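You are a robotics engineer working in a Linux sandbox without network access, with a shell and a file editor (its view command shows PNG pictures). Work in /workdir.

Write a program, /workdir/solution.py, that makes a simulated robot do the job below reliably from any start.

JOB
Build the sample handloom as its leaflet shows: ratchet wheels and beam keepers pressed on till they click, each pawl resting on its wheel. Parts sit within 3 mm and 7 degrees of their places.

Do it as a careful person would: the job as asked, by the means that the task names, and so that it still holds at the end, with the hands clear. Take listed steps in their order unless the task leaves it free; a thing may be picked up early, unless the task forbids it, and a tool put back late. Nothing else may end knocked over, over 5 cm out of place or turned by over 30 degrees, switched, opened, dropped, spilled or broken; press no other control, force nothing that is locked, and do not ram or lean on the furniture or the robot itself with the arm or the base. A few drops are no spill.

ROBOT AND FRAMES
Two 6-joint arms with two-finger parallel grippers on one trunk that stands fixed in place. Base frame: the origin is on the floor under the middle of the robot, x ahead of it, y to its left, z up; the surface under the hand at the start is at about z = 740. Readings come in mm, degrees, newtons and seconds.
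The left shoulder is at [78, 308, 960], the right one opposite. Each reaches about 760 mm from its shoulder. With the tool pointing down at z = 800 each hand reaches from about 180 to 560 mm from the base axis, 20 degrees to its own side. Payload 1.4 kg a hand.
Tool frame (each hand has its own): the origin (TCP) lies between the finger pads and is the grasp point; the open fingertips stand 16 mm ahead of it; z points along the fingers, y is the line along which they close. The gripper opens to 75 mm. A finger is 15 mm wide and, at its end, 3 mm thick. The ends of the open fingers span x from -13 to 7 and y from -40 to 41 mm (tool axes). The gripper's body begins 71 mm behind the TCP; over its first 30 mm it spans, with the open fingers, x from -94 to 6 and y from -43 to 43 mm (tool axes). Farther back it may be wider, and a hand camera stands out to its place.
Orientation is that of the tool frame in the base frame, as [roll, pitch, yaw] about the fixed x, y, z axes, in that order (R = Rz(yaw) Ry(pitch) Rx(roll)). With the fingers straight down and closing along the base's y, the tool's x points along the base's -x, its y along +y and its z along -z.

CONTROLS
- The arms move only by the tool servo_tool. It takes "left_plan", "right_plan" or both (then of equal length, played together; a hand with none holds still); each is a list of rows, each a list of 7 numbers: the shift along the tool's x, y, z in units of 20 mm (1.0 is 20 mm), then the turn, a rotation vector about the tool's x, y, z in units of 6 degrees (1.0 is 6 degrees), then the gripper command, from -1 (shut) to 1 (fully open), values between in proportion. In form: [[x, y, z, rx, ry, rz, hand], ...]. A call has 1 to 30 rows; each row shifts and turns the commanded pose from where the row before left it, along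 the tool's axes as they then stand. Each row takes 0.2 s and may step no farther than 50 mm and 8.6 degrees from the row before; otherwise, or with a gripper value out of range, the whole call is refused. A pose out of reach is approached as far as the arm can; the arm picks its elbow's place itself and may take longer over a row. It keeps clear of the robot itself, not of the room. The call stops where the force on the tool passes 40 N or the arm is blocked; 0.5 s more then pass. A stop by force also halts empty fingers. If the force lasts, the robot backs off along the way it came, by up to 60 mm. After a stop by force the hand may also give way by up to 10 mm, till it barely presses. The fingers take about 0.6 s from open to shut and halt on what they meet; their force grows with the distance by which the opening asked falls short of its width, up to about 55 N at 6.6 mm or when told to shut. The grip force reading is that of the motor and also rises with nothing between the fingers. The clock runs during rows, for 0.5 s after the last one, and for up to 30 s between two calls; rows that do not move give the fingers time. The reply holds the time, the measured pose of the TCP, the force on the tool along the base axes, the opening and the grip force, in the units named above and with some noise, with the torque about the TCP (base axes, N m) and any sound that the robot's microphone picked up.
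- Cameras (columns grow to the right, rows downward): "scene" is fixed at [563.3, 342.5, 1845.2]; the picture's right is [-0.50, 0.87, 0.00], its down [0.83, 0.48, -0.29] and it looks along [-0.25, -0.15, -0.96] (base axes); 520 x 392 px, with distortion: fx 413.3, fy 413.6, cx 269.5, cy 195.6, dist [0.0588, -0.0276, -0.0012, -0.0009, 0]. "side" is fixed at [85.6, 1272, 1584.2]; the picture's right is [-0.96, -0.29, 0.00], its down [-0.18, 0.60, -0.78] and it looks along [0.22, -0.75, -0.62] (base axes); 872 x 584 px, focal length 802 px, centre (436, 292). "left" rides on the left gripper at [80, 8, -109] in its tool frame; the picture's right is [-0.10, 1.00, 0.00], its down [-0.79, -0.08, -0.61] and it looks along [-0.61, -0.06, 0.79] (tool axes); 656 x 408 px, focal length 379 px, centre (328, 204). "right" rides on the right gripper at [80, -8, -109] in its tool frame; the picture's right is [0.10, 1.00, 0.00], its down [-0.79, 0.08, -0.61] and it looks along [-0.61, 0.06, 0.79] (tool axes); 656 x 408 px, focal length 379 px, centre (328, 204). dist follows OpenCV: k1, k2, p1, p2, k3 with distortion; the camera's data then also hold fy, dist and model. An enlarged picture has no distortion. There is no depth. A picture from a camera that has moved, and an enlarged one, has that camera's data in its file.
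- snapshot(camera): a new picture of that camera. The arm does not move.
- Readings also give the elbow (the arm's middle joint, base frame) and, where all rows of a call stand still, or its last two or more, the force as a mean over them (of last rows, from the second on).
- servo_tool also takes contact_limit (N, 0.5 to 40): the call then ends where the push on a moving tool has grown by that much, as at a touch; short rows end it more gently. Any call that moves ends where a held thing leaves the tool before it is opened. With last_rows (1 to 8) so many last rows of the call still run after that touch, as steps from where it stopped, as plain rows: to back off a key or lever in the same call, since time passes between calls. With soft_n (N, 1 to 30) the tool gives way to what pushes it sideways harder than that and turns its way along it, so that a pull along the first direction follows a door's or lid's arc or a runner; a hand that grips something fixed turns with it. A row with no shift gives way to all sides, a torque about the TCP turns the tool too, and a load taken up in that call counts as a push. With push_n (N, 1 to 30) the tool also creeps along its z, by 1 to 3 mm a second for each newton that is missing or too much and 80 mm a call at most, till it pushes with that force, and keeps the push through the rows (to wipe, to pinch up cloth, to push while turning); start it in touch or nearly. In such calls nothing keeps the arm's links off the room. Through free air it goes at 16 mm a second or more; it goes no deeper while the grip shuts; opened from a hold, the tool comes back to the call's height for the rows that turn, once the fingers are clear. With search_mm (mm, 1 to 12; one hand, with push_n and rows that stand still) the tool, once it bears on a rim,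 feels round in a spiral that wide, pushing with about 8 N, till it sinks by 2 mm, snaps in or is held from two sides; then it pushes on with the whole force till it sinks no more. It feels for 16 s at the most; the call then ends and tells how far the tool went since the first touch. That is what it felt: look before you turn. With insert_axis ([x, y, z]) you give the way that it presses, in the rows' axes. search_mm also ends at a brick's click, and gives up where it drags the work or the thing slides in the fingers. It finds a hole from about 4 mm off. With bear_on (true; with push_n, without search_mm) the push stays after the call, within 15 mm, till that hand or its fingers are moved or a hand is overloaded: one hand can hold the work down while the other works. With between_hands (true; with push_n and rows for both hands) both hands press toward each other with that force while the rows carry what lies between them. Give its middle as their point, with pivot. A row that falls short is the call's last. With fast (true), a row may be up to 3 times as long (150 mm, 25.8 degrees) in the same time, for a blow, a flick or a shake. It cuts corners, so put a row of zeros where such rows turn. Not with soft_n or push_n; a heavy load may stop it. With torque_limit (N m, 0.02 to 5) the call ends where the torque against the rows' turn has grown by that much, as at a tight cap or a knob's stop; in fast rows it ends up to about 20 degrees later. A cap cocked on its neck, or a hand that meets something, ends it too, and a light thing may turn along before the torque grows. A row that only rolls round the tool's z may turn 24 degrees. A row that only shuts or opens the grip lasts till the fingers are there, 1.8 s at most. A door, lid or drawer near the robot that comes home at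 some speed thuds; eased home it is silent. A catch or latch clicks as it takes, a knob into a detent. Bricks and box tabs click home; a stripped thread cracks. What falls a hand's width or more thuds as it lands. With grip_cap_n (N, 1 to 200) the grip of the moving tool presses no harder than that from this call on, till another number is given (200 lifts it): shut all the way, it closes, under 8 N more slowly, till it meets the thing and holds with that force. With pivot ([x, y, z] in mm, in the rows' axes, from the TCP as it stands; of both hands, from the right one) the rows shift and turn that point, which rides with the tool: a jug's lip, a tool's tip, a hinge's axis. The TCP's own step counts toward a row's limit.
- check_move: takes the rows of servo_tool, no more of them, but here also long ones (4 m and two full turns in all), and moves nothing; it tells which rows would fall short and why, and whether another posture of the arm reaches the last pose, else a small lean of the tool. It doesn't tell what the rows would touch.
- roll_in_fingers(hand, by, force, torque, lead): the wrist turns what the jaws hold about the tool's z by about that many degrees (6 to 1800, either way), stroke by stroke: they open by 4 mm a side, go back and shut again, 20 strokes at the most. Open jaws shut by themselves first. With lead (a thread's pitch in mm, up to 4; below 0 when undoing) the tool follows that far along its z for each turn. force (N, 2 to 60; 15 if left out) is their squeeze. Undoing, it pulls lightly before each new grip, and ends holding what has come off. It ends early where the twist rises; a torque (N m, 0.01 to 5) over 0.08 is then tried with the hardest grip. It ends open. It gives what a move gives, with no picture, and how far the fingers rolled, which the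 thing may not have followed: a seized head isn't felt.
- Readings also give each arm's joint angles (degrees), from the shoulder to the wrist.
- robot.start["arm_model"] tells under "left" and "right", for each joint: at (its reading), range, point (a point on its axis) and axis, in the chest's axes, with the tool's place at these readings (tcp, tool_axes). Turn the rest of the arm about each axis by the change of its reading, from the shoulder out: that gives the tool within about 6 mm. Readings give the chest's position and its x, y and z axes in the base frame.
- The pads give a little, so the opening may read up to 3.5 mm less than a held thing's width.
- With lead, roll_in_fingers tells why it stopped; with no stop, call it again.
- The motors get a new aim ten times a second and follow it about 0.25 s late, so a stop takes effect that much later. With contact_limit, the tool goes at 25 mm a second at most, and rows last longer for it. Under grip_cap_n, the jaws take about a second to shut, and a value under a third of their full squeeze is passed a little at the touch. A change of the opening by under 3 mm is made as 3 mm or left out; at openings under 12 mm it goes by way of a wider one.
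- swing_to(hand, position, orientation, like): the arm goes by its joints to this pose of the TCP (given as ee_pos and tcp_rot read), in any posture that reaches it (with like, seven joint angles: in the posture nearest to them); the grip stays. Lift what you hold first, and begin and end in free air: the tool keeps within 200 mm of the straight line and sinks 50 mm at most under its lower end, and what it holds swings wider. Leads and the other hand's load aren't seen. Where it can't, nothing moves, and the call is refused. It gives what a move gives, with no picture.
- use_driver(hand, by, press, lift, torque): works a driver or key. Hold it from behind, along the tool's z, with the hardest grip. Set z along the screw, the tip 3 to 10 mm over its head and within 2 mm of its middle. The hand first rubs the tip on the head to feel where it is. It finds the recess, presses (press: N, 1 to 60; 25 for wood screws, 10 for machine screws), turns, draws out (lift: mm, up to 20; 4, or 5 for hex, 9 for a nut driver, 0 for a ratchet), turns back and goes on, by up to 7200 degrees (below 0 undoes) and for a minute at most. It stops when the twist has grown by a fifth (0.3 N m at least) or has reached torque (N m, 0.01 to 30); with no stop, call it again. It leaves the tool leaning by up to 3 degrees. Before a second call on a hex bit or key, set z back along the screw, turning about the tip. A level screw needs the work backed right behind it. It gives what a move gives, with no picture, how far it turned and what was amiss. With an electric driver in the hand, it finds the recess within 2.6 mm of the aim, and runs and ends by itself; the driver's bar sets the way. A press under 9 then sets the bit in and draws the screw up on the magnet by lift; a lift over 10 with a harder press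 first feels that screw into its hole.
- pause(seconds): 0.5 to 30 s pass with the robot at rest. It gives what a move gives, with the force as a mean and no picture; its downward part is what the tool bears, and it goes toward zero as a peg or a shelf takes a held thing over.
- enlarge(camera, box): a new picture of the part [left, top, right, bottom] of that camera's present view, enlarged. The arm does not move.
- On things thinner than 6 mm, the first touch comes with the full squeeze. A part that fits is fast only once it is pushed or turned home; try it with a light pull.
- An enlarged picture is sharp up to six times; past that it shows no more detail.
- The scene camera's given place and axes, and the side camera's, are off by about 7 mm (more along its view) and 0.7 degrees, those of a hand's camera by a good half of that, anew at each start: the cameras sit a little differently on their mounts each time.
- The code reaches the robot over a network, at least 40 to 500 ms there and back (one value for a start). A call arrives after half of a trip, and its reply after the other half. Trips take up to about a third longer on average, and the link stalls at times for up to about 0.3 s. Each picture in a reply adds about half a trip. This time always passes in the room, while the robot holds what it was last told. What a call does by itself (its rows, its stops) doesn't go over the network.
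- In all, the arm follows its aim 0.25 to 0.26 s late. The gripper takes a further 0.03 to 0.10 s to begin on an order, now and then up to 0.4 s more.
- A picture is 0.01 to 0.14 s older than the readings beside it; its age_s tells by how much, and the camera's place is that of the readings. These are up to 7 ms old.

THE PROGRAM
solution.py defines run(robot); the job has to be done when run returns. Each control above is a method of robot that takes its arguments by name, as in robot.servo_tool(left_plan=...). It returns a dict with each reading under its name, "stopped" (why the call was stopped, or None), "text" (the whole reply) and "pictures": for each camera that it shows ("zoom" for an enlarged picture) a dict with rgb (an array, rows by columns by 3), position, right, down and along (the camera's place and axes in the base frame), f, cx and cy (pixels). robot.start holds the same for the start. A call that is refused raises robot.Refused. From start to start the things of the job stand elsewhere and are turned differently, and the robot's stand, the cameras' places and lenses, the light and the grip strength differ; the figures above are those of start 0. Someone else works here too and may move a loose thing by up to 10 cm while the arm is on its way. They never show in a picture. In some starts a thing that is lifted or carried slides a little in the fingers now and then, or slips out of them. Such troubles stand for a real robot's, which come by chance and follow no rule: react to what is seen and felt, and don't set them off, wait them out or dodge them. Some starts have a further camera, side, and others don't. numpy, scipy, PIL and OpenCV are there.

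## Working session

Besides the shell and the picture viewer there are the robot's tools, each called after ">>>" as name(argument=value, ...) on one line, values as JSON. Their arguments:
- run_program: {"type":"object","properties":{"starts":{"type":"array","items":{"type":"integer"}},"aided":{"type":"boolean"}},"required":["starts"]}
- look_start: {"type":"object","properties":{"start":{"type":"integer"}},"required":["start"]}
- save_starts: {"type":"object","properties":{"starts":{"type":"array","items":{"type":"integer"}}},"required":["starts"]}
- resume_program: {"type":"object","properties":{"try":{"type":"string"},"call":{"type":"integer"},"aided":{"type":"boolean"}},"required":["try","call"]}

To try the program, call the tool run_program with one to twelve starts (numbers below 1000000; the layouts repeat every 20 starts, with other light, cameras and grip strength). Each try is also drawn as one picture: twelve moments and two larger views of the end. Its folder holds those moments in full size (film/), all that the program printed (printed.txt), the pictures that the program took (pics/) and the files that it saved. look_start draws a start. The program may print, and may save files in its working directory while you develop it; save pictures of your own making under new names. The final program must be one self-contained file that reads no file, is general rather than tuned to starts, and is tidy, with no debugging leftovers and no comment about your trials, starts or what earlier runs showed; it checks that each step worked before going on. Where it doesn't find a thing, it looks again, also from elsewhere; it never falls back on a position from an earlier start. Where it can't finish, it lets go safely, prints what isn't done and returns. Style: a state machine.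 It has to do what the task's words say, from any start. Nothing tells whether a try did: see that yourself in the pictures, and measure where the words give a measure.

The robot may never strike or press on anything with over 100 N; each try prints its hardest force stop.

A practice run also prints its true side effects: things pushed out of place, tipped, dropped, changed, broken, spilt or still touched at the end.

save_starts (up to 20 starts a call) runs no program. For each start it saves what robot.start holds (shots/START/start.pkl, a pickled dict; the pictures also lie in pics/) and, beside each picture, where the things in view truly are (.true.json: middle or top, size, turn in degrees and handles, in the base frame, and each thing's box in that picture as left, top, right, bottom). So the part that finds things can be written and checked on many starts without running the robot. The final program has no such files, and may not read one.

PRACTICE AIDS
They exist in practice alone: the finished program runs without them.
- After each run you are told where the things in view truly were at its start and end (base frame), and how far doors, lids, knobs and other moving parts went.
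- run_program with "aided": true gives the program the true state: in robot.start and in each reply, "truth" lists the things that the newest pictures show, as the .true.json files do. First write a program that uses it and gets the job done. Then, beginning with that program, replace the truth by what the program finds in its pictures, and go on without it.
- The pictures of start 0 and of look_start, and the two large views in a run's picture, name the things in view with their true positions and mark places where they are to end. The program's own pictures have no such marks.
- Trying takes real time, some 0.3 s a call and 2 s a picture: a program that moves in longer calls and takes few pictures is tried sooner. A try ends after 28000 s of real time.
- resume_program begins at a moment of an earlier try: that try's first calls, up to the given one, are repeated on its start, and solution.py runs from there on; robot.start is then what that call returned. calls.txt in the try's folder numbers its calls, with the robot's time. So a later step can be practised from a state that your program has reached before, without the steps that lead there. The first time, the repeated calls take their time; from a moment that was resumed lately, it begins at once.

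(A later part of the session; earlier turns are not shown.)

```bash
cd /workdir && ls && wc -l src/*.py && cat dev/mk.py && cat dev/debug.py && cat dev/fake.py
```

```text
dev
pics
runs
shots
solution.py
src
src_old10
src_old11
src_old5
src_old6
src_old7
src_old8
src_old9
start0
v
    11 src/0_head.py
   213 src/a_geom.py
   141 src/b_models.py
   344 src/c_vision.py
   270 src/d_arm.py
   121 src/e_plan.py
   347 src/f_loom.py
   387 src/g_world.py
   738 src/h_build.py
  2572 total
# mk.py [final] [resume=RUN:CALL] [stop=expr] [exp=file]
import sys,glob,re,base64,json,os,cv2
a=dict((x.split('=',1)+[1])[:2] for x in sys.argv[1:])
src='\n\n'.join(open(f).read().strip('\n')+'\n' for f in sorted(glob.glob('/workdir/src/*.py')))
if 'final' not in a:
    b=src[src.index('class Builder'):]
    states=sorted(set(re.findall(r'self\.(\w+)\b(?!\(|\.|\[)',' '.join(re.findall(r'return .*',b))))&set(re.findall(r'def (\w+)\(self\)',b))|{'rise','recover','give_up'}); states=[x for x in states if x not in('held','part','places')]
    head='\nSTATES=%r\nSTOP=%s\nEXPERIMENT=None\nRESUME=None\n'%(states,'lambda s,name:'+a['stop'] if 'stop' in a else None)
    if 'resume' in a:
        run,call=a['resume'].split(':'); d=glob.glob('/workdir/runs/%s*'%run)[0]
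        f=sorted(glob.glob(d+'/state%04d_*.pk'%int(call.split('_')[0])),key=os.path.getmtime); f=[x for x in f if '_' not in call or x.endswith(call.split('_',1)[1]+'.pk')][0]
        start=d.split('start')[-1]; cams={}
        for c in('scene','left','right'):
            g=[x for x in sorted(glob.glob('/workdir/runs/*_start%s/pics/000_%s.json'%(start,c)))][0]
            j=json.load(open(g)); j['rgb']=cv2.imread(g[:-4]+'png').shape; cams[c]=j
        head+='RESUME=%r\nCAMS=%r\n'%(base64.b64encode(open(f,'rb').read()),cams); print('resume',os.path.basename(d),os.path.basename(f))
    src+=head+open('/workdir/dev/debug.py').read()
    if 'exp' in a: src+='\n'+open(a['exp']).read()
compile(src,'s','exec'); open(a.get('out','/workdir/solution.py'),'w').write(src); print(len(src.split('\n')),'lines')

# ================================================================ DEV ONLY
import pickle, io, os, time, builtins, traceback, base64, zlib
np.set_printoptions(precision=1, suppress=True, linewidth=200)
_SH = dict(SHAPES); _SH.update(F0=FINGERS[0], F1=FINGERS[1], PALM=PALM, HAND=HAND, L0=LINKS[0], L1=LINKS[1], L2=LINKS[2], TRUNK=TRUNK, SHO=SHOULDERS)
_ID = {id(v): k for k, v in _SH.items()}
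class D: n = 0; robot = None; t0 = time.time(); k = 0; builder = None; clock = 0; live = False; pic = 0
def log(*a):
    if not D.live: return builtins.print(*a)
    with open('log.txt', 'a') as f: builtins.print(D.n, *a, file=f)
class _P(pickle.Pickler):
    def persistent_id(s, o):
        if id(o) in _ID: return 'S' + _ID[id(o)]
        if isinstance(o, Spy): return 'robot'
        if isinstance(o, type) and globals().get(o.__name__) is o: return 'C' + o.__name__
class _U(pickle.Unpickler):
    def persistent_load(s, k): return D.robot if k == 'robot' else _SH[k[1:]] if k[0] == 'S' else globals()[k[1:]]
View.screens = []
def dumps(o):
    b = io.BytesIO(); _P(b, 2).dump(o); return zlib.compress(b.getvalue())
def loads(b): return _U(io.BytesIO(zlib.decompress(b))).load()
def _slim(r): return {k: v for k, v in r.items() if k not in ('pictures', 'arm_model', 'truth')}
class Spy:
    def __init__(s, r): s.r = r; s.start = r.start; s.Refused = r.Refused; s.truth = r.start.get('truth')
    def __getattr__(s, name):
        f = getattr(s.r, name)
        def call(**kw):
            D.n += 1
            r = f(**kw)
            if r.get('truth'): s.truth = r['truth']
            if r.get('pictures'): D.pic = D.n; open('piclist.txt', 'a').write('%d\n' % D.n)
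            D.clock = r.get('clock', D.clock)
            t = r.get('text', '')
            if r.get('stopped'): log('   STOPPED', r['stopped'])
            odd = [l for l in t.split('\n') if not l.startswith(('left_', 'right_', 'chest', 'left j', 'right j', 'clock'))]
            odd = [l for l in odd if not l.startswith(('stops so far', 'stopped in'))]
            if odd and name == 'servo_tool': log('   TEXT', odd, {k: v for k, v in r.items() if not k.startswith(('left', 'right', 'chest', 'clock', 'text', 'pictures', 'truth'))})
            with open('calls.pk', 'ab') as o: pickle.dump((D.n, name, kw, _slim(r)), o)
            return r
        return call
_read = Arm.read
def _read2(s, r): _read(s, _slim(r))
Arm.read = _read2
def overlay(fit, view, gamma=.7):
    im = np.ascontiguousarray((255 * (view.rgb[:, :, ::-1] / 255) ** gamma).astype(np.uint8))
    for m in fit.marks:
        if m.view is view:
            for p, t in zip(m.pixels, m.trust): cv2.circle(im, tuple(int(round(c * 16)) for c in p), 14, (0, 255, 0) if t > .55 else (0, 0, 255), -1, cv2.LINE_AA, 4)
    return im
_fit = Fit.__init__
def _fit2(s, views, things, scene, freedoms, *a, **k):
    before = {t: t.T for t in list(things) + list(views)}; t0 = time.time()
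    _fit(s, views, things, scene, freedoms, *a, **k)
    D.fit = s
    if getattr(D, 'quiet', False): return
    def mv(t):
        p = apply(before[t], t.shape.middle) if isinstance(t, Thing) else before[t][:3, 3]
        d = untwist(t.T @ inv(before[t]), p); return '%s %.1f' % (d[:3], np.degrees(np.linalg.norm(d[3:])))
    D.k += 1; own = [f.members[0] for f in freedoms if len(f.members) == 1 and f.basis.shape[1] == 6]
    log('   fit', D.k, 'W' if len(a) > 1 and a[:2] == (64, 160) else '', 'sc %.0f' % s.score, 'cam', mv(views[0]), '|', ' | '.join('%s %.2f/%d %s' % (t.name, s.support[t], s.count[t], mv(t) if i < 2 or t in own else '') for i, t in enumerate([t for t in things if s.count[t] or t in own])), '%.1fs' % (time.time() - t0))
    if D.live:
        for i, v in enumerate(views[::-1][:3 if len(views) < 4 and D.n > 33 else 1]): cv2.imwrite('f%04d_%d.jpg' % (D.k, D.pic - i), overlay(s, v), [1, 80])
    D.fit = s
Fit.__init__ = _fit2
_play = Arm.play
def _play2(s, qs, **k):
    ok = _play(s, qs, **k)
    if D.live:
        with open('joints.pk', 'ab') as o: pickle.dump((D.n, s.name, np.array(qs), s.q, s.force, k), o)
    return ok
Arm.play = _play2
_look = World.look
def _look2(s, *a, **k):
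    if D.live: open('look%04d.pk' % (D.n + 1), 'wb').write(dumps((s, a, k)))
    return _look(s, *a, **k)
World.look = _look2
def _wrap(name):
    f = getattr(Builder, name)
    def state(s, *a, **k):
        if D.live:
            open('state%04d_%s.pk' % (D.n, name), 'wb').write(dumps((s, name, D.n, D.k)))
            log('==', name, getattr(getattr(s, 'place', None), 'kind', ''), 'clock %.0f real %.0f' % (D.clock, time.time() - D.t0))
            if STOP and STOP(s, name): raise KeyboardInterrupt
        try: return f(s, *a, **k)
        except Setback as e: log('   SETBACK', e); raise
        finally:
            if name == 'check' and s.part in s.world.built:
                w = s.world; log('   placed', *('%.1f' % v for v in apart(s.part.T, w.base.T @ w.built[s.part])))
                log('   play', ' '.join('%s%s' % (t.name[:4], (inv(w.base.T) @ t.T)[:3, 3] - T[:3, 3]) for t, T in w.built.items() if D.fit.count.get(t, 0) > 30))
    state.__name__ = name
    setattr(Builder, name, state)
import re as _re, inspect as _in
for _n in STATES: _wrap(_n)
def run(robot):
    D.robot = Spy(robot); D.live = True; D.t0 = time.time()
    try:
        if RESUME:
            b, name, D.n, D.k = loads(base64.b64decode(RESUME))
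            D.robot.start = dict(robot.start, pictures={c: dict(p, rgb=np.zeros(p['rgb'], np.uint8)) for c, p in CAMS.items()})
            for old, new in zip(sum(b.steps, []), sum(leaflet_steps(), [])): old.fitting, old.T, old.home, old.settling = new.fitting, new.T, new.home, new.settling
            for p in b.places:
                if p.done and p.kind == 'pawl': b.world.built[p.part] = min(p.home @ kind_of('pawl').alike, key=lambda T: apart(T, b.world.built[p.part])[1])
            for a in b.world.arms: a.__dict__.setdefault('squeeze', 200); a.__dict__.setdefault('width', a.opening)
            b.world.__dict__.setdefault('anchors', {t: t.T for t in b.world.holders})
            for p in b.places: p.__dict__.setdefault('fast', p.done); p.__dict__.setdefault('pressed', False)
            for k, v in dict(setbacks=0, misses=[], rested=None, inspections=0, hauls=0).items(): b.__dict__.setdefault(k, v)
            if 'holding' not in b.__dict__:
                b.holding = next((l for l in [*b.legs, b.giving] if l and l.arm.load), None)
                if name not in ('insert', 'release'): b.insertion = None
            if getattr(b, 'insertion', None) and b.place: b.insertion.fitting = b.place.fitting
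        else:
            b, name = Builder(D.robot), 'rise'
        D.builder = b
        if EXPERIMENT: EXPERIMENT(b, name)
        else: b.run(getattr(b, name))
    except KeyboardInterrupt: log('stopped on purpose')
    except Exception: log(traceback.format_exc()); builtins.print(traceback.format_exc()[-100:])
    log('END clock %.0f real %.0f' % (D.clock, time.time() - D.t0))
def true_of(name,near):
    ts=[t for t in (D.robot.truth or []) if name in t['name']]
    return min(ts,key=lambda t:np.linalg.norm(np.array(t['centre'])-near)) if ts else None
def show(I,tag='',truth=False):
    a=I.arm; R=inv(I.frame)@a.tool@a.grip@inv(I.seated)@I.frame; t=''
    if truth:
        a.robot.snapshot(camera=a.name); t=true_of(a.load.name.split()[-1],a.load.T[:3,3]); t=t and (t['centre'],t['foot_top_z'],t['yaw'],t['tilt'])
    log(tag,'at',I.where(),'tilt',np.degrees(rotvec(R)),'F',a.force@I.frame[:3,:3],t)
def extra(a): return [l for l in a.reply['text'].split('\n') if not l.startswith(('left_','right_','chest','left j','right j'))]

def _trace(name, cls=Insertion):
    f = getattr(cls, name)
    def g(s, *a, **k):
        r = f(s, *a, **k)
        if name == 'lead': show(s, '      L')
        elif name == 'bear': show(s, '      B%.0f%s' % (a[0], np.array(a[1]) if len(a) > 1 else ''))
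        elif name == 'measure': show(s, '    measure shift %s' % s.shift)
        elif name == 'hover': show(s, '    hover %s' % s.signs)
        elif name == 'attempt': log('    ATTEMPT', s.part.name, r)
        return r
    setattr(cls, name, g)
for _n in ('lead', 'bear', 'hover', 'measure', 'attempt'): _trace(_n)
_trace('attempt', Threading)
_cb = Press.bear
def _cb2(s, f):
    _cb(s, f); a = s.arm
    log('      C%d' % f, 'tip', s.where() - s.foothold, 'open', a.opening, 'F', a.force @ s.world.base.T[:3, :3], 'off %.0f %.1f' % apart(a.tool, a.aimed), a.clicked)
Press.bear = _cb2

def _tr(cls, name, fmt):
    f = getattr(cls, name)
    def g(s, *a, **k):
        r = f(s, *a, **k)
        if name == 'guesses': r = list(r)
        log('   ' + name.upper(), fmt(s, r, *a)); return r
    setattr(cls, name, g)
_tr(Search, 'guesses', lambda s, r, v, c: (c, ['%.2f %s' % (x, T[:3, 3]) for x, T in sorted(r, key=lambda g: -g[0])[:1]]))
_tr(Search, 'examine', lambda s, r, g: ('%.2f' % r[0], 'from', g[:3, 3], 'to', r[1][:3, 3], 'up', r[1][2, :3].round(2).tolist()))
_tr(Builder, 'effort', lambda s, r, T: '%s %.0f %.1f' % (T[:2, 3], heading(T), r))
_tr(Planner, 'plan', lambda s, r, *a: '%s %.1f %s' % (s.part.name, r[0], [(l.arm.name, l.ending) for l in r[1]]))

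_ident = Search.identify
def _ident2(s, views, guess):
    live, D.live, quiet = D.live, False, getattr(D, 'quiet', False)
    if live:
        pack = [(dict(v.__dict__, rgb=None), cv2.imencode('.png', v.rgb.round().astype(np.uint8))[1]) for v in views]
        open('ident%04d.pk' % D.n, 'wb').write(dumps((s, pack, guess, D.robot.truth)))
    D.quiet = True; t0 = time.time()
    try:
        r = _ident(s, views, guess); keep = s.part.T; s.polish(views, r[1]); s.part.T = keep
    finally: D.live, D.quiet = live, quiet
    if live:
        log('   ident %.0fs' % (time.time() - t0), [(int((m.trust > .55).sum()), len(m.trust)) for m in D.fit.marks])
        cv2.imwrite('z_id%04d.jpg' % D.n, np.hstack([cv2.resize(overlay(D.fit, v), (int(300 * v.size[0] / v.size[1]), 300)) for v in views]), [1, 80])
    return r
Search.identify = _ident2
exec(open('/workdir/dev/envd.py').read())
class Fake:
    "perfect kinematics, the same pictures again and again: only good for finding exceptions"
    class Refused(Exception): pass
    def __init__(s,world,run):
        s.w=world; s.start=Replay(run).start; s.truth=None
        s.T={a.name:a.nominal@frames(a.aim[None])[3,0] for a in world.arms}; s.o={a.name:a.opening for a in world.arms}
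    def servo_tool(s,**k):
        for h in s.T:
            for r in k.get(h+'_plan',[]):
                s.T[h]=s.T[h]@pose(np.array(r[:3])*20,rot(np.radians(np.array(r[3:6])*6))); s.o[h]=max((r[6]+1)*37.5,13)
        out={'stopped':None}
        for h,T in s.T.items(): out.update({h+'_ee_pos':T[:3,3],h+'_tcp_rot':Rotation.from_matrix(T[:3,:3]).as_euler('xyz',degrees=True),h+'_opening':s.o[h],h+'_contact_force':[0,0,0]})
        return out
    def snapshot(s,camera): return {'pictures':{camera:s.start['pictures'][camera]}}
    def enlarge(s,camera,box): return {'pictures':{'zoom':s.start['pictures'][camera]}}
def faked(run,n):
    b=state(run,n); f=Fake(b.world,run); b.world.robot=f; D.robot=f
    for a in b.world.arms: a.robot=f
    return b
```

```bash
cd /workdir && cat src/h_build.py
```

```text
# ---------------------------------------------------------------- putting a part in

class Insertion:
    """Leads the part in an arm's hand to its seat. Places are told as U, V and the way left to go.

    The arm is too soft to hit a narrow guide at once. So the part lands leaning and a little aside, with its low
    edge over the opening, and is swept across under a light press till that edge meets the guide's wall."""

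    LIGHT, FIRM, PUSH = 3.5, 8.0, 4.5
    HOVER, ASTRAY, SPRING, ATTEMPTS = 8.0, 8.0, 2.5, 8

    def __init__(self, world, arm, fitting, seat):
        self.world, self.arm, self.fitting, self.seat, self.part = world, arm, fitting, seat, arm.load
        self.nose = fitting.nose * fitting.way @ seat[:3, :3]
        self.guides = [t for t, T in world.built.items() if gaps(self.part.shape, t.shape, (inv(T) @ seat)[None])[0] < 1.5]
        self.signs, self.steep, self.leaning, self.shift = np.ones(2), 1.0, np.zeros(2, bool), np.zeros(3)

    @property
    def seated(self):
        return shifted(self.world.base.T @ self.seat, self.shift)

    @property
    def frame(self):
        way = self.fitting.way
        return pose(apply(self.seated, self.nose), self.world.base.T[:3, :3] @ np.column_stack([X, np.cross(X, way), -way]))

    @property
    def spot(self):
        return -self.fitting.aside * self.signs * self.leaning

    def tool(self, across, left):
        """The tool's pose for the part at a place, with its present lean."""
        u, v = np.radians(self.fitting.slant * self.signs * self.leaning * self.steep)
        return self.frame @ pose((*across, left), rot((-v, u, 0))) @ inv(self.frame) @ self.seated @ inv(self.arm.grip)

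    def where(self, tool=None):
        return apply(inv(self.frame) @ (self.arm.tool if tool is None else tool) @ self.arm.grip, self.nose)

    def compliance(self):
        axes = self.frame[:3, :3]
        return axes.T @ self.arm.compliance(apply(self.frame, self.where())) @ axes

    def lead(self, across, left):
        self.arm.slide(self.tool(across, left), step=2.5)

    def bear(self, press, push=(0, 0), across=None):
        """Presses the part along its way and pushes it across, in newtons."""
        at = self.where()
        across = np.clip(at[:2] if across is None else across, -self.ASTRAY - 2, self.ASTRAY + 2)
        self.arm.bear(self.tool(across, max(at[2], -5)), [(apply(self.frame, at), self.frame[:3, :3] @ (*push, -press))])

    def leans(self):
        """The ways of leaning the part, as signs and steepness, the roomiest first."""
        fitting, mover, options = self.fitting, self.world.mover(self.arm), []
        self.leaning = np.ones(2, bool)
        for steep, *signs in itertools.product((1.0, 0.5), *[(-1, 1) if slant > 0 else (-1,) for slant in fitting.slant]):
            self.signs, self.steep = np.array(signs), steep
            qs = self.arm.joints(np.array([self.tool(self.spot * share, fitting.entry + 5) for share in (0, 1)]))
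            if np.isfinite(strain(qs)).all():
                options.append(((strain(qs) + cramped(mover.room(qs, 8.0) + 3)).sum() - 7 * steep, signs, steep))
        if not options:
            raise Setback('there is no room to lean the part')
        return [(np.array(signs), steep) for cost, signs, steep in sorted(options) if cost <= min(options)[0] + 3]

    def measure(self):
        """Looks how the part and its guides stand to each other."""
        world, mouth = self.world, apply(self.frame, (0, 0, self.fitting.entry))
        fit = world.look(self.arm, starts=32, close=self.part, slack=2.5)
        if fit.support[self.part] < 0.55 and not fit.hides(self.part):
            fit = world.look(self.arm, starts=96, close=self.part, slack=7.0)
        if max(fit.shares(self.part, 30).values(), default=1) < 0.5:
            raise Setback(f'the {self.part.name} is not in the fingers as it was')
        if fit.share([world.base, *world.built]) < 0.45:
            raise Setback('the loom is not where it was')
        shifts = [apply(t.T @ inv(world.base.T @ world.built[t]), mouth) - mouth for t in self.guides]
        self.shift = np.mean(shifts or [np.zeros(3)], 0)

    def hover(self):
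        """Brings the part before its guide as the cameras see it."""
        self.leaning, left = np.ones(2, bool), self.fitting.entry + self.HOVER
        self.arm.settle(self.tool(self.spot, left + 3), 2.0)
        self.measure()
        self.arm.settle(self.tool(self.spot, left), 1.5)

    def descend(self, press, free=False):
        """Moves the part on till it stalls under a press, and tells how far it has to go.

        While it is free it is steered. Against a stop, that would drag it sideways, so there it is pressed."""
        fitting, at, aim = self.fitting, self.where(), self.where(self.arm.aimed)
        start, least, across, left, stalls = at[2], at[2], aim[:2], aim[2], 0
        while at[2] > -3 and stalls < 2:
            self.leaning &= at[2] > fitting.levels - 4
            if free:
                across = self.spot + np.clip(across + 0.6 * (self.spot - at[:2]) - self.spot, -3, 3)
                left -= np.clip(min(abs(left - level) for level in (*fitting.rims, fitting.short)) / 2, 2.5, 12)
                self.lead(across, left)
                at = self.where()
                free = at[2] - left < (3 if at[2] < fitting.entry + 2 else 6)
            else:
                if at[2] < start - 5:
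                    press = self.FIRM if at[2] < min(fitting.rims) - 4 else self.LIGHT
                self.bear(press)
                at = self.where()
                across, left, free = at[:2], at[2] - 0.5, at[2] < least - self.SPRING
                stalls = 0 if at[2] < least - 0.8 else stalls + 1
            least = min(least, at[2])
        return at[2]

    def land(self, rim, across):
        """Lifts the part off a rim, and sets it down again at a place."""
        at, aim = self.where(), across
        top = max(at[2], rim) + 4
        self.lead(at[:2], top)
        for left in top - 1.5 * np.arange(4):
            self.lead(aim, left)
            aim = aim + np.clip(0.6 * (across - self.where()[:2]), -1.2, 1.2)

    def sweep(self, axis, sign, beyond):
        """Pushes the part across till it sinks or stays at least so far beyond its middle, and sets it upright."""
        way, softness, give = np.eye(2)[axis] * sign, self.compliance()[axis, axis], self.fitting.give[axis]
        start, trail = self.where(), [-np.inf] * 2
        for offset in np.arange(1, 16) * max(3.5, 0.5 * softness):
            self.bear(self.LIGHT, offset / softness * way, start[:2])
            at = self.where()
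            trail.append(at[:2] @ way)
            stays = trail[-1] > beyond + give and trail[-1] - trail[-3] < 1.0
            hard = offset - (trail[-1] - start[:2] @ way) > self.PUSH * softness
            if at[2] < start[2] - 3.5 or stays or hard or trail[-1] > self.ASTRAY + give - 3:
                break
        self.bear(self.LIGHT + 1.5, 0.8 * way)
        self.leaning[axis] = False
        self.bear(self.LIGHT + 1.5, 0.8 * way)

    def sweeps(self, rim, axes):
        """Sweeps the part to and fro on a rim. After each sweep it yields how far the part has to go."""
        for k, ((sign, beyond), axis) in enumerate(itertools.product(((1, 0.5), (-1, -1), (1, 2.5)), axes)):
            at, caught = self.where(), (np.arange(2) != axis) & (rim < max(self.fitting.rims))
            self.leaning[list(axes[axes.index(axis):])] = sign > 0 and at[2] > rim - 2.5
            across = np.where(caught, -0.5, 1) * self.spot
            if self.leaning[axis] and (at[axis] * self.signs[axis] > 2 if k else np.abs(at[:2] - across).max() > 3):
                self.land(rim, across)
                self.bear(self.LIGHT)
            self.sweep(axis, sign * self.signs[axis], beyond)
            yield self.descend(self.FIRM)

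    def pecks(self, rim, axes):
        """Where a part cannot lean, it is set down again and again: in the middle, and a little to either side."""
        astray = abs(self.where()[axes[0]]) > 1.8
        for step in (0, 1.6, -3.2, 4.8, -6.4, 4.0, -1.6)[0 if astray else 1:]:
            self.shift = self.shift + step * self.frame[:3, axes[0]]
            self.land(rim, self.spot)
            yield self.descend(self.LIGHT, free=True)

    def attempt(self):
        """Lands the part and works it over each rim that stops it. Tells whether it got home."""
        fitting = self.fitting
        remedies = {rim: (self.sweeps if fitting.slant[axes[0]] else self.pecks)(rim, axes) for rim, axes in fitting.rims.items()}
        self.hover()
        left = self.descend(self.LIGHT, free=True)
        while left > fitting.enough:
            rim = min(remedies, key=lambda level: abs(level - left))
            if left > rim + 9 or np.abs(self.where()[:2]).max() > 2 * self.ASTRAY:
                return False
            left = next(remedies[rim], np.inf)
        return (np.abs(self.where()[:2]) < self.ASTRAY + fitting.give).all()

    def back_off(self):
        self.bear(0)
        self.lead(self.where()[:2], self.fitting.entry + self.HOVER)

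    def go_home(self):
        for self.signs, self.steep in itertools.islice(itertools.cycle(self.leans()), self.ATTEMPTS):
            if self.attempt():
                return True
            self.back_off()
        return False

    def ease(self):
        """Takes the strain off the arm, so that it does not spring when the fingers open."""
        self.leaning[:] = False
        self.bear(2, across=self.where()[:2] * (self.fitting.give == 0))


class Threading(Insertion):
    """Leads a wheel or a pawl onto its pin, till the inner finger meets the loom.

    The loom's frame rocks away by some mm under the lightest push, so only the cameras tell how far the part is on."""

    ROCK, PUSH, SPRING = 7.0, 7.5, 4.5

    def bear(self, press, push=(0, 0), across=None):
        """The part is held to its line, since friction would carry the loose beam along with it."""
        super().bear(press, push, self.spot if across is None else across)

    def attempt(self):
        self.hover()
        self.shift = self.shift - self.ROCK * self.frame[:3, 2]
        self.descend(self.LIGHT, free=True)
        self.measure()
        at = self.where()
        if np.abs(at[:2]).max() > self.ASTRAY or at[2] < -self.ASTRAY:
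            return False
        if at[2] > self.fitting.short:
            self.sweep(V, self.signs[V], 0.5)
        self.leaning[:] = False
        for press in (3, 4, 5, 6, 7):
            self.bear(press)
        self.measure()
        at = self.where()
        return -self.ASTRAY < at[2] < self.fitting.short and np.linalg.norm(at[:2]) < self.ASTRAY

    def ease(self):
        self.bear(0)


class Laying(Insertion):
    """Lays the shuttle or a keeper into its notches. Nothing guides it along V, so it is set right by sight."""

    def bear(self, press, push=(0, 0), across=None):
        super().bear(press, push, ((self.where() if across is None else across)[U], 0))

    def pecks(self, rim, axes):
        """A part that stalls in its notch may have turned in the fingers, so it is looked at first."""
        self.bear(0)
        self.measure()
        yield self.descend(self.FIRM)
        yield from super().pecks(rim, axes)

    def attempt(self):
        """A part that sticks in its notch stays there, since it would pull the loom's side up with it."""
        if super().attempt():
            return True
        self.bear(0)
        at = self.where()
        self.lead(at[:2], at[2] + 4.5)
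        return self.where()[2] < at[2] + 1.8 and at[2] < self.fitting.entry - 7

    def ease(self):
        self.leaning[:] = False
        self.bear(0)
        for _ in range(0 if self.arm.clicked else 3):
            self.arm.settle(self.tool((0, 0), 4), 1.5, tries=1)
            self.measure()
            self.arm.settle(self.tool((0, 0), 3.5), 1.0, tries=2)
            self.lead(self.where(self.arm.aimed)[:2], -1.0)
            if abs(self.where()[V]) < 1.6:
                break


class Press:
    """Presses a keeper home with the tips of the shut fingers. Points and turns are in the base's frame."""

    OPENING, MOST = 0.0, 27

    def __init__(self, world, seat):
        self.world, self.foothold, options = world, self.aim_at(seat), []
        for self.arm, self.R in itertools.product(world.arms, self.stances()):
            tool = self.tool(self.foothold, self.OPENING)
            qs = self.arm.joints(np.array([shifted(tool, 8 * Z), tool @ pose(-Planner.BACK * Z)]))
            if np.isfinite(strain(qs)).all():
                aims = np.array([self.arm.strained(tool, self.pushes(tool, force)) for force in (0, self.MOST)])
                cost = strain(np.clip([*qs, aims[1]], LOWEST + 1, HIGHEST - 1)).mean() + np.abs(aims[1] - qs[0]).max() / 8
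                options.append((cost + 8 * (1 + self.R[2, 2]), self.arm, self.R, qs, aims))
        options = [(cost + cramped(min(*Mover(arm, world.things, self.OPENING).room(qs, 8.0),
                                       *Mover.guard(arm, aims, self.OPENING) + 8), 2.0), arm, R)
                   for cost, arm, R, qs, aims in sorted(options, key=lambda option: option[0])[:60]]
        cost, self.arm, self.R = min(options, key=lambda option: option[0], default=(np.inf, None, None))
        if not np.isfinite(cost):
            raise Setback('there is no room to press the part home')

    @staticmethod
    def aim_at(seat):
        return seat[:3, 3] + 13 * Z

    @staticmethod
    def stances():
        return [turn(Y, a) @ turn(X, b) @ turn(Z, yaw) @ DOWN
                for a in range(-40, 41, 20) for b in range(-40, 41, 20) for yaw in range(0, 360, 45)]

    def tip(self, opening):
        """The point of the tool that bears down."""
        return TIP - np.clip(60 * self.R[2] * (1, 1, 0), (-5.5, -2, 0), (5.5, 2, 0))

    def tool(self, point, opening):
        return self.world.base.T @ pose(point - self.R @ self.tip(opening), self.R)

    def pushes(self, tool, force):
        return [(apply(tool, self.tip(self.arm.opening)), -force * Z)]

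    def where(self):
        return apply(inv(self.world.base.T) @ self.arm.tool, self.tip(self.arm.opening))

    def anchor(self):
        return np.r_[self.foothold[:2], self.where()[2]]

    def bear(self, force):
        tool = self.tool(self.anchor(), self.arm.opening)
        self.arm.bear(tool, self.pushes(tool, force))

    def land(self):
        arm, world = self.arm, self.world
        if not world.other(arm).watching:
            world.park(world.other(arm))
        arm.jaws(self.OPENING)
        world.reach(arm, self.tool(self.foothold, self.OPENING) @ pose(-30 * Z))
        world.look(arm, starts=24)
        arm.settle(self.tool(self.foothold + 8 * Z, self.OPENING))
        arm.slide(self.tool(self.foothold - 3 * Z, self.OPENING), step=2.0)

    def step(self, force):
        """Presses with a force, and tells whether the fingers are still where they belong."""
        self.bear(force)
< truncated lines 313-413 >
...0, [], None, 0, 0

    def run(self, state):
        while state:
            try:
                state = state()
            except (Setback, ValueError, self.world.robot.Refused) as setback:
                print(f'Setback: {setback}.')
                self.setbacks += 1
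                state = self.recover if self.setbacks <= self.PATIENCE else self.give_up
                if self.setbacks > self.PATIENCE + 2:
                    break
        undone = [place.kind for place in self.places if not place.done]
        print('Not done: ' + ', '.join(undone) + '.' if undone else 'The loom is built.')

    @property
    def places(self):
        return [place for step in self.steps for place in step]

    @property
    def part(self):
        return self.place.part

    @property
    def held(self):
        """The leg by which the part is in a hand, if it is."""
        if self.holding and self.holding.arm.load:
            self.holding.tool = inv(self.holding.arm.grip)
            return self.holding
        return None

    def planner(self, leeway):
        world = self.world
        return Planner(world.arms, world.things, self.part, self.place, world.base.T, leeway, self.setbacks)

    def rise(self):
        for arm in self.world.arms:
            self.world.travel(arm, arm.raised)
            self.world.park(arm)
        return self.survey

    def survey(self):
        self.world.survey()
        return self.calibrate

    def calibrate(self):
        for arm in self.world.arms:
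            self.world.calibrate(arm)
            self.world.park(arm)
        return self.lay_out

    def effort(self, base, whole=True):
        """What it would cost to build the loom with the base at a pose: the whole work, or just putting the parts in."""
        things, total = [Thing(t.name, t.shape, base if t.name == 'base' else t.T) for t in self.world.things], 0.0
        loose = list(things)
        for place in itertools.takewhile(lambda _: whole or total < self.HOPELESS, self.places):
            part = loose.pop([t.name for t in loose].index(place.kind))
            planner = Planner(self.world.arms, things, part, place, base)
            total += min(planner.plan()[0] if whole else np.min(list(planner.last_costs.values())), self.HOPELESS)
            part.T = base @ place.home
        return total

    def lay_out(self):
        """The base is alike both ways round, so the pinned side goes where the hands work best."""
        base = self.world.base
        effort, base.T = min(((self.effort(T), T) for T in base.T @ kind_of('base').alike), key=lambda option: option[0])
        self.world.anchors[base] = base.T
        if not self.hauls:
            effort += self.effort(shifted(base.T, self.MARGIN), whole=False)
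        return self.choose if effort < self.HOPELESS or self.hauls > 2 else self.draw_near

    def draw_near(self):
        """Moves the base to where the hands can work all round it. The trays tell how near the table surely reaches."""
        world, base, options = self.world, self.world.base, []
        trays = [t for t in world.holders if t is not base]
        edge = min(apply(t.T, t.shape.corners)[:, 0].min() for t in trays)
        for nearer, turned in itertools.product(range(25, 151, 25), (-15, 0, 15)):
            goals = [shifted(base.T @ spun(Z, turned), (-nearer, aside, 0)) for aside in (0, 12, -12, 25, -25)]
            rooms = [Obstacles(trays).room([(base.shape, line(base.T, goal, 20.0))], 8.0).min() for goal in goals]
            goal = goals[np.argmax(rooms)]
            overhang = max(edge - apply(goal, base.shape.corners)[:, 0].min(), 0)
            if max(rooms) > 3 and overhang < 110:
                effort = min(self.effort(shifted(T, self.MARGIN), whole=False) for T in goal @ kind_of('base').alike)
                options.append((effort + overhang / 25 + nearer / 80 + abs(turned) / 15, goal))
        cost, goal = min(options, key=lambda option: option[0], default=(np.inf, None))
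        if cost > self.HOPELESS:
            return self.choose
        self.hauls += 1
        haul(world, goal)
        return self.lay_out

    def choose(self):
        place = next((p for p in self.places if not p.done), None)
        if not place:
            return self.inspect
        self.place, self.setbacks, self.misses, self.rested = place, 0, [], None
        place.part = next(t for t in self.world.named(place.kind) if t not in self.world.built)
        return self.plan

    def plan(self):
        held = self.held
        plans = (self.planner(leeway).plan(held)[1] for leeway in ((3.5,) if held else (1.8, 3.0)))
        self.legs = next(filter(None, plans), None)
        if not self.legs and held:
            return self.put_back
        if not self.legs:
            raise Setback(f'there is no way to bring the {self.part.name} to its place')
        if not held:
            return self.spot
        return {Leg.PLACE: self.carry, Leg.PASS: self.offer, Leg.PUT_DOWN: self.put_down}[self.legs[0].ending]

    def spot(self):
        """Brings the open hand before the part and looks where exactly that is. If it is hidden, the fingers will tell."""
        world, leg, part, offered = self.world, self.legs[0], self.part, self.held
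        arm, before = leg.arm, leg.tool @ pose(-Planner.BACK * Z)
        if not offered:
            world.park(world.other(arm))
        arm.jaws(OPEN if world.mover(arm, OPEN).room([arm.joints(part.T @ before)])[0] > 5 else leg.opening)
        world.reach(arm, part.T @ before)
        for _ in range(3):
            middle = apply(part.T, part.shape.middle)
            play = Freedom([part], middle, 2.5, 2) if offered else Freedom([part], middle, (2.5, 2.5, 0.3), (1, 1, 3))
            fit = world.look(arm, [part], [play], 24)
            if not fit.hides(part) and fit.support[part] < (0.45 if offered or self.setbacks else 0.6):
                self.misses.append(middle)
                raise Setback(f'the {part.name} is not where it was')
            if apart(arm.tool, part.T @ before)[0] < 4:
                return self.grasp
            arm.settle(part.T @ before, 2.0)
        raise Setback(f'the hand does not get to the {part.name}')

    def levering(self):
        """A keeper that is wedged in the gap would lift its tray. Tells the turn by which its head levers it out."""
        world, leg, part = self.world, self.legs[0], self.part
        tray, stem = world.named('fittings tray')[0], apply(part.T, (0, 0, -14))
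        if part.name != 'keeper' or GAP.depth(apply(inv(tray.T), [stem]))[0] > 0:
            return pose()
        tips = np.array(mirrored(lambda s: twist(np.r_[ORIGIN, 0.5 * s * tray.T[:3, 1]], stem)))
        qs = leg.arm.joints(shifted(tips @ part.T @ leg.tool, 7 * Z))
        rooms = Mover(leg.arm, [t for t in world.things if t is not part], leg.width).room(np.nan_to_num(qs), 8.0)
        costs = strain(qs) + cramped(rooms, 4.0)
        if not np.isfinite(costs.min()):
            raise Setback('there is no room to lever the keeper out')
        return tips[costs.argmin()]

    def grasp(self):
        leg, part, giving = self.legs[0], self.part, self.held
        arm, levering = leg.arm, self.levering()
        if not arm.seize(part.T @ leg.tool, leg.opening, leg.width):
            raise Setback(f'the fingers missed the {part.name}')
        if not giving:
            self.rested = Thing(part.name, part.shape, part.T, part.holder)
        self.holding, self.place.fast = leg, False
        arm.take(part, inv(leg.tool))
        if giving:
            giving.arm.let_go(giving.opening)
        else:
            arm.slide(levering @ arm.aimed, step=3.0)
            arm.slide(shifted(arm.aimed, Planner.LIFT * Z), step=8.0)
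        arm.carry()
        return self.weigh

    def weigh(self):
        """Looks how the part sits in the fingers. If that can't be made out, it is put back."""
        arm = self.holding.arm
        for slack in (2.0, 4.0, 7.0):
            fit = self.world.look(arm, starts=48, slack=slack)
            if fit.hides(self.part):
                self.world.travel(arm, arm.raised)
            elif fit.support[self.part] > 0.45:
                return self.plan
            arm.grip = arm.flush
        return self.put_back

    def put_back(self):
        self.legs = [self.held.until(self.rested.T, Leg.PUT_BACK)]
        return self.put_down

    def offer(self):
        leg = self.legs.pop(0)
        self.world.reach(leg.arm, leg.end @ leg.tool)
        self.world.look(leg.arm)
        return self.spot

    def put_down(self):
        world, leg, part = self.world, self.legs[0], self.part
        arm = leg.arm
        world.park(world.other(arm))
        world.reach(arm, shifted(leg.end, Planner.LIFT * Z) @ leg.tool)
        world.look(arm)
        arm.settle(shifted(leg.end, 24 * Z) @ inv(arm.grip))
        arm.set_down(36.0)
        arm.let_go(leg.opening)
        part.holder = world.holder_under(part)
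        self.setbacks += 1
        if self.setbacks > self.PATIENCE:
            return self.finish
        return self.search if leg.ending == Leg.PUT_BACK else self.plan

    def carry(self):
        world, arm = self.world, self.legs[0].arm
        fitting, end = self.place.fitting, self.legs[0].end
        manner = {'wheel': Threading, 'pawl': Threading, 'keeper': Laying, 'shuttle': Laying}.get(self.part.name, Insertion)
        insertion = manner(world, arm, fitting, inv(world.base.T) @ end)
        world.park(world.other(arm))
        world.reach(arm, insertion.tool((0, 0), fitting.entry + Planner.STAND_OFF))
        world.look(arm, starts=24)
        sought = [self.part, Thing(self.part.name, self.part.shape, end), *(insertion.guides or [world.base])]
        world.watch(world.other(arm), apply(insertion.frame, (0, 0, fitting.entry)), sought, (arm.tool @ arm.mount)[:3, 3])
        self.insertion = insertion
        return self.insert

    def insert(self):
        insertion = self.insertion
        insertion.arm.clicked = False
        if not insertion.go_home():
            self.holding.fits = False
            raise Setback(f'the {self.part.name} does not go in with this grip')
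        insertion.ease()
        return self.release

    def release(self):
        leg, seat, self.insertion = self.legs.pop(0), self.insertion.seat, None
        self.world.build_in(self.part, self.place.settling @ seat)
        leg.arm.let_go(leg.opening)
        self.place.fast, self.place.pressed = leg.arm.clicked or not self.place.fitting.clicks, False
        return self.check if self.place.fast else self.press

    def press(self):
        manner = Clamp if self.part.name == 'wheel' else Press
        self.place.pressed = True
        self.place.fast = any(manner(self.world, self.world.built[self.part]).run() for _ in range(2))
        if not self.place.fast:
            raise Setback(f'the {self.part.name} does not click')
        return self.check

    def sits(self, place, arm):
        """Looks, and if in doubt from elsewhere again, whether a part sits in its place.

        A part that has clicked home may lie hidden under others."""
        world, part = self.world, place.part
        for again in (False, True):
            if again:
                arm = world.show(apply(world.base.T, place.home[:3, 3]), part) or arm
            play = Freedom([part], part.T[:3, 3], 1.5 + 0.015 * (part.shape.high - part.shape.low), 2, part.T[:3, :3])
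            fit = world.look(arm, [part], [play], 32, close=part)
            if fit.support[part] > 0.5 and not fit.hides(part) and place.holds(inv(world.base.T) @ part.T):
                return True
        return fit.hides(part) and place.fitting.clicks

    def check(self):
        arm = min(self.world.arms, key=lambda arm: apart(arm.tool, self.part.T)[0])
        if not self.sits(self.place, arm):
            raise Setback(f'the {self.part.name} is not in its place')
        self.place.done = True
        return self.choose

    def inspect(self):
        """Looks whether the parts that sit loosest are still in their places."""
        self.inspections += 1
        for self.place in self.steps[-2] + self.steps[-1]:
            if not self.sits(self.place, self.world.nearest(self.world.base.T[:3, 3])):
                self.place.done, self.setbacks, self.misses, self.rested = False, 0, [], None
                return self.search if self.inspections < 4 else self.finish
        return self.finish

    def withdraw(self, arm):
        """Takes the strain off an arm, and draws it and its load back from whatever they touch."""
        arm.relax()
        if not arm.load and arm.opening > arm.asked + 3:
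            arm.jaws(arm.opening + 8)
        for _ in range(2):
            if self.world.mover(arm).room([arm.q])[0] < 6:
                out = self.insertion.frame[:3, 2] if self.insertion else Z
                with contextlib.suppress(Setback):
                    arm.slide(shifted(arm.aimed, 40 * (out if arm.load else -arm.tool[:3, 2])), step=8.0)

    def recover(self):
        """Frees both hands after a setback, and takes the job up again from what is found."""
        for arm in sorted(self.world.arms, key=lambda arm: bool(arm.load)):
            self.withdraw(arm)
        self.insertion = None
        if not self.place:
            return self.rise
        if not self.held:
            return self.search
        for holder in self.world.holders:
            self.world.refit(holder)
        return self.weigh

    def search(self):
        """Finds the trays, the base and the part anew."""
        world, part = self.world, self.part
        world.built.pop(part, None)
        if self.rested and apart(part.T, self.rested.T)[0] < Planner.LIFT + 30:
            part.T, part.holder = self.rested.T, self.rested.holder
        for arm in world.arms:
            world.park(arm)
        for holder in world.holders:
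            world.refit(holder)
        self.rested = None
        if not Search(world, part, self.misses).run():
            raise Setback(f'the {part.name} is not to be found')
        part.holder, seat = world.holder_under(part), inv(world.base.T) @ part.T
        if not self.place.holds(seat) or self.place.pressed and not self.place.fast:
            return self.plan
        world.build_in(part, min(self.place.home @ kind_of(part.name).alike, key=lambda T: apart(T, seat)[1]))
        return self.press if self.place.fitting.clicks and not self.place.fast else self.check

    def give_up(self):
        for arm in self.world.arms:
            self.withdraw(arm)
        if not self.held:
            return self.finish
        _, self.legs = min(self.planner(3.5).freeing([(0, self.held)], np.inf), key=lambda plan: plan[0], default=(0, []))
        return self.put_down if self.legs else self.finish

    def finish(self):
        for arm in self.world.arms:
            self.world.park(arm)
        return None


def run(robot):
    builder = Builder(robot)
    builder.run(builder.rise)
```

```bash
cd /workdir && sed -n 310,416p src/h_build.py; cat dev/envd.py
```

```text
    def step(self, force):
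        """Presses with a force, and tells whether the fingers are still where they belong."""
        self.bear(force)
        return self.where()[2] > self.foothold[2] - 14

    def leave(self):
        self.arm.slide(self.arm.aimed @ pose(-Planner.BACK * Z), step=5.0)

    def run(self):
        """Presses ever harder till the part clicks, and tells whether it did."""
        self.land()
        self.arm.clicked = False
        for force in range(3, self.MOST + 1, 2):
            if not self.step(force) or self.arm.clicked:
                break
        for force in np.arange(force - 6, -6, -6).clip(0):
            self.bear(force)
        self.leave()
        return self.arm.clicked


class Clamp(Press):
    """Presses a wheel home: one fingertip leans on the beam's core, and the other one squeezes the wheel on.

    The beam lies loose, so it is that fingertip's friction that holds it against the push, and its load keeps the
    loom from sliding."""

    OPENING = 62.0

    @staticmethod
    def aim_at(seat):
        return np.array([seat[0, 3], -65, 55.6])

    @staticmethod
    def stances():
        return [turn(Y, lean) @ turn(X, 11) @ turn(Z, yaw) @ DOWN for lean in range(-40, 41, 10) for yaw in (0, 180)]

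    def tip(self, opening):
        return TIP + np.sign(self.R[1, 1]) * opening / 2 * Y

    def pushes(self, tool, force):
        inner = self.tip(self.arm.opening)
        return [(apply(tool, inner), -(force + 7) * Z), (apply(tool, inner * (1, -1, 1)), force * self.world.base.T[:3, 1])]

    def anchor(self):
        return np.r_[self.foothold[0], self.where()[1:]]

    def land(self):
        super().land()
        for opening in (54, 47, 42):
            self.bear(0)
            self.arm.jaws(opening)

    def step(self, force):
        self.bear(force)
        self.arm.jaws(0, squeeze=2 + 0.7 * force)
        return self.arm.opening > 24

    def leave(self):
        """Opened wide, the inner finger would push the beam out of the wheel again."""
        self.arm.jaws(self.arm.opening + 3, squeeze=3)
        super().leave()


def haul(world, goal):
    """Draws the base along the table to about a pose, by one of its ledges."""
    base, kind = world.base, kind_of('base')
    things = [t for t in world.things if t is not base]
    costs = np.array([kind.costs + sum(working(arm, things, T @ kind.tools, kind.openings, Planner.LIFT * Z) for T in (base.T, goal))
                      for arm in world.arms])
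    if not np.isfinite(costs.min()):
        raise Setback('there is no way to take hold of the base')
    side, k = np.unravel_index(costs.argmin(), costs.shape)
    arm, tool, opening = world.arms[side], kind.tools[k], kind.openings[k]
    world.reach(arm, base.T @ tool @ pose(-Planner.BACK * Z))
    world.look(arm, starts=24)
    if not arm.seize(base.T @ tool, opening, kind.widths[k]):
        raise Setback('the fingers missed the base')
    grip, way, pull = inv(arm.tool) @ base.T, unit(goal[:3, 3] - base.T[:3, 3]), 1
    for T in line(arm.tool, goal @ inv(grip), 10.0):
        for pull in range(pull, 11):
            arm.bear(T, [(T[:3, 3], pull * way + 1.5 * Z)])
            if (T[:3, 3] - arm.tool[:3, 3]) @ way < 4:
                break
    arm.relax()
    moved = arm.tool @ grip
    base.T = flat(*moved[:2, 3], base.T[2, 3], heading(moved))
    arm.let_go(opening)
    world.park(arm)
    for holder in world.holders:
        world.refit(holder)


# ---------------------------------------------------------------- the job

class Builder:
    """The state machine: each state does one thing, checks it, and returns the next state or raises a Setback."""

    PATIENCE, HOPELESS, MARGIN = 8, 1000.0, 15 * X

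    def __init__(self, robot):
        self.world, self.steps = World(robot), leaflet_steps()
        self.place, self.legs, self.holding, self.insertion = None, [], None, None
        self.setbacks, self.misses, self.rested, self.hauls, self.inspections = 0, [], None, 0, 0

    def run(self, state):
        while state:
exec(open('/workdir/dev/env.py').read())
STATES=[];STOP=None
exec(compile(open('/workdir/dev/debug.py').read(),'debug','exec'))
def undist(p):
    Km=np.array([[p['f'],0,p['cx']-.5],[0,p.get('fy',p['f']),p['cy']-.5],[0,0,1]])
    q=dict(p); q['rgb']=cv2.undistort(p['rgb'],Km,np.array(p.get('dist',[0]*5)),None,K(p)); return q
def rundir(r): return glob.glob('/workdir/runs/%s*'%r)[0]
class Replay:
    "hands back the recorded pictures from call n on"
    def __init__(s,run,n=0):
        s.d=rundir(run); s.n=n; s.start={'pictures':{c:loadpic(None,sorted(glob.glob('/workdir/runs/*_start%s/pics/000_%s.png'%(s.d.split('start')[-1],c)))[0]) for c in('scene','left','right')}}
    def _next(s):
        ns=[int(x) for x in open(s.d+'/piclist.txt')]; fs=sorted([f for f in glob.glob(s.d+'/pics/*.png') if not os.path.basename(f).startswith('000_')],key=lambda f:int(os.path.basename(f).split('_')[0]))
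        i=[k for k,n in enumerate(ns) if n>s.n][0]; s.n=ns[i]; f=fs[i-len(ns)]
        return {'pictures':{f.split('_')[-1][:-4]:loadpic(None,f)}}
    def snapshot(s,**k): return s._next()
    def enlarge(s,**k): return s._next()
def upgrade(b):
    b.world.__dict__.setdefault('anchors', {t: t.T for t in b.world.holders})
    for p in b.places: p.__dict__.setdefault('fast', p.done); p.__dict__.setdefault('pressed', False)
    return b
def state(run,n):
    D.robot=Replay(run,n); f=sorted(glob.glob(rundir(run)+'/state%04d_*.pk'%n),key=os.path.getmtime)[0]; return upgrade(loads(open(f,'rb').read())[0])
def relook(run,n):
    D.robot=Replay(run,n-1); return loads(open(rundir(run)+'/look%04d.pk'%n,'rb').read())
def calls(run):
    out=[];f=open(rundir(run)+'/calls.pk','rb')
    try:
        while 1: out.append(pickle.load(f))
    except EOFError: return out
def stream(run,name):
    out=[];f=open(rundir(run)+'/'+name,'rb')
    try:
        while 1: out.append(pickle.load(f))
    except EOFError: return out
def ld(run,n,name): D.robot=Replay(run,n); return upgrade(loads(open(glob.glob(rundir(run)+'/state%04d_%s.pk'%(n,name))[0],'rb').read())[0])
def why(arm,things,tool,opening,away):
    for tag,T in (('at',tool),('back',tool@pose(-45*Z)),('away',shifted(tool,away))):
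        q=arm.joints(T); s=''
        if np.isfinite(q).all():
            rs=sorted((Mover(arm,[t],opening).obstacles.room(arm.pieces([q],opening)[:-1])[0],t.name) for t in things)[:2]
            s='%s guard %.1f'%([(round(float(r),1),n) for r,n in rs],Mover.guard(arm,[q],opening)[0])
        print('  ',tag,q,'%.1f'%strain(q),s)
```

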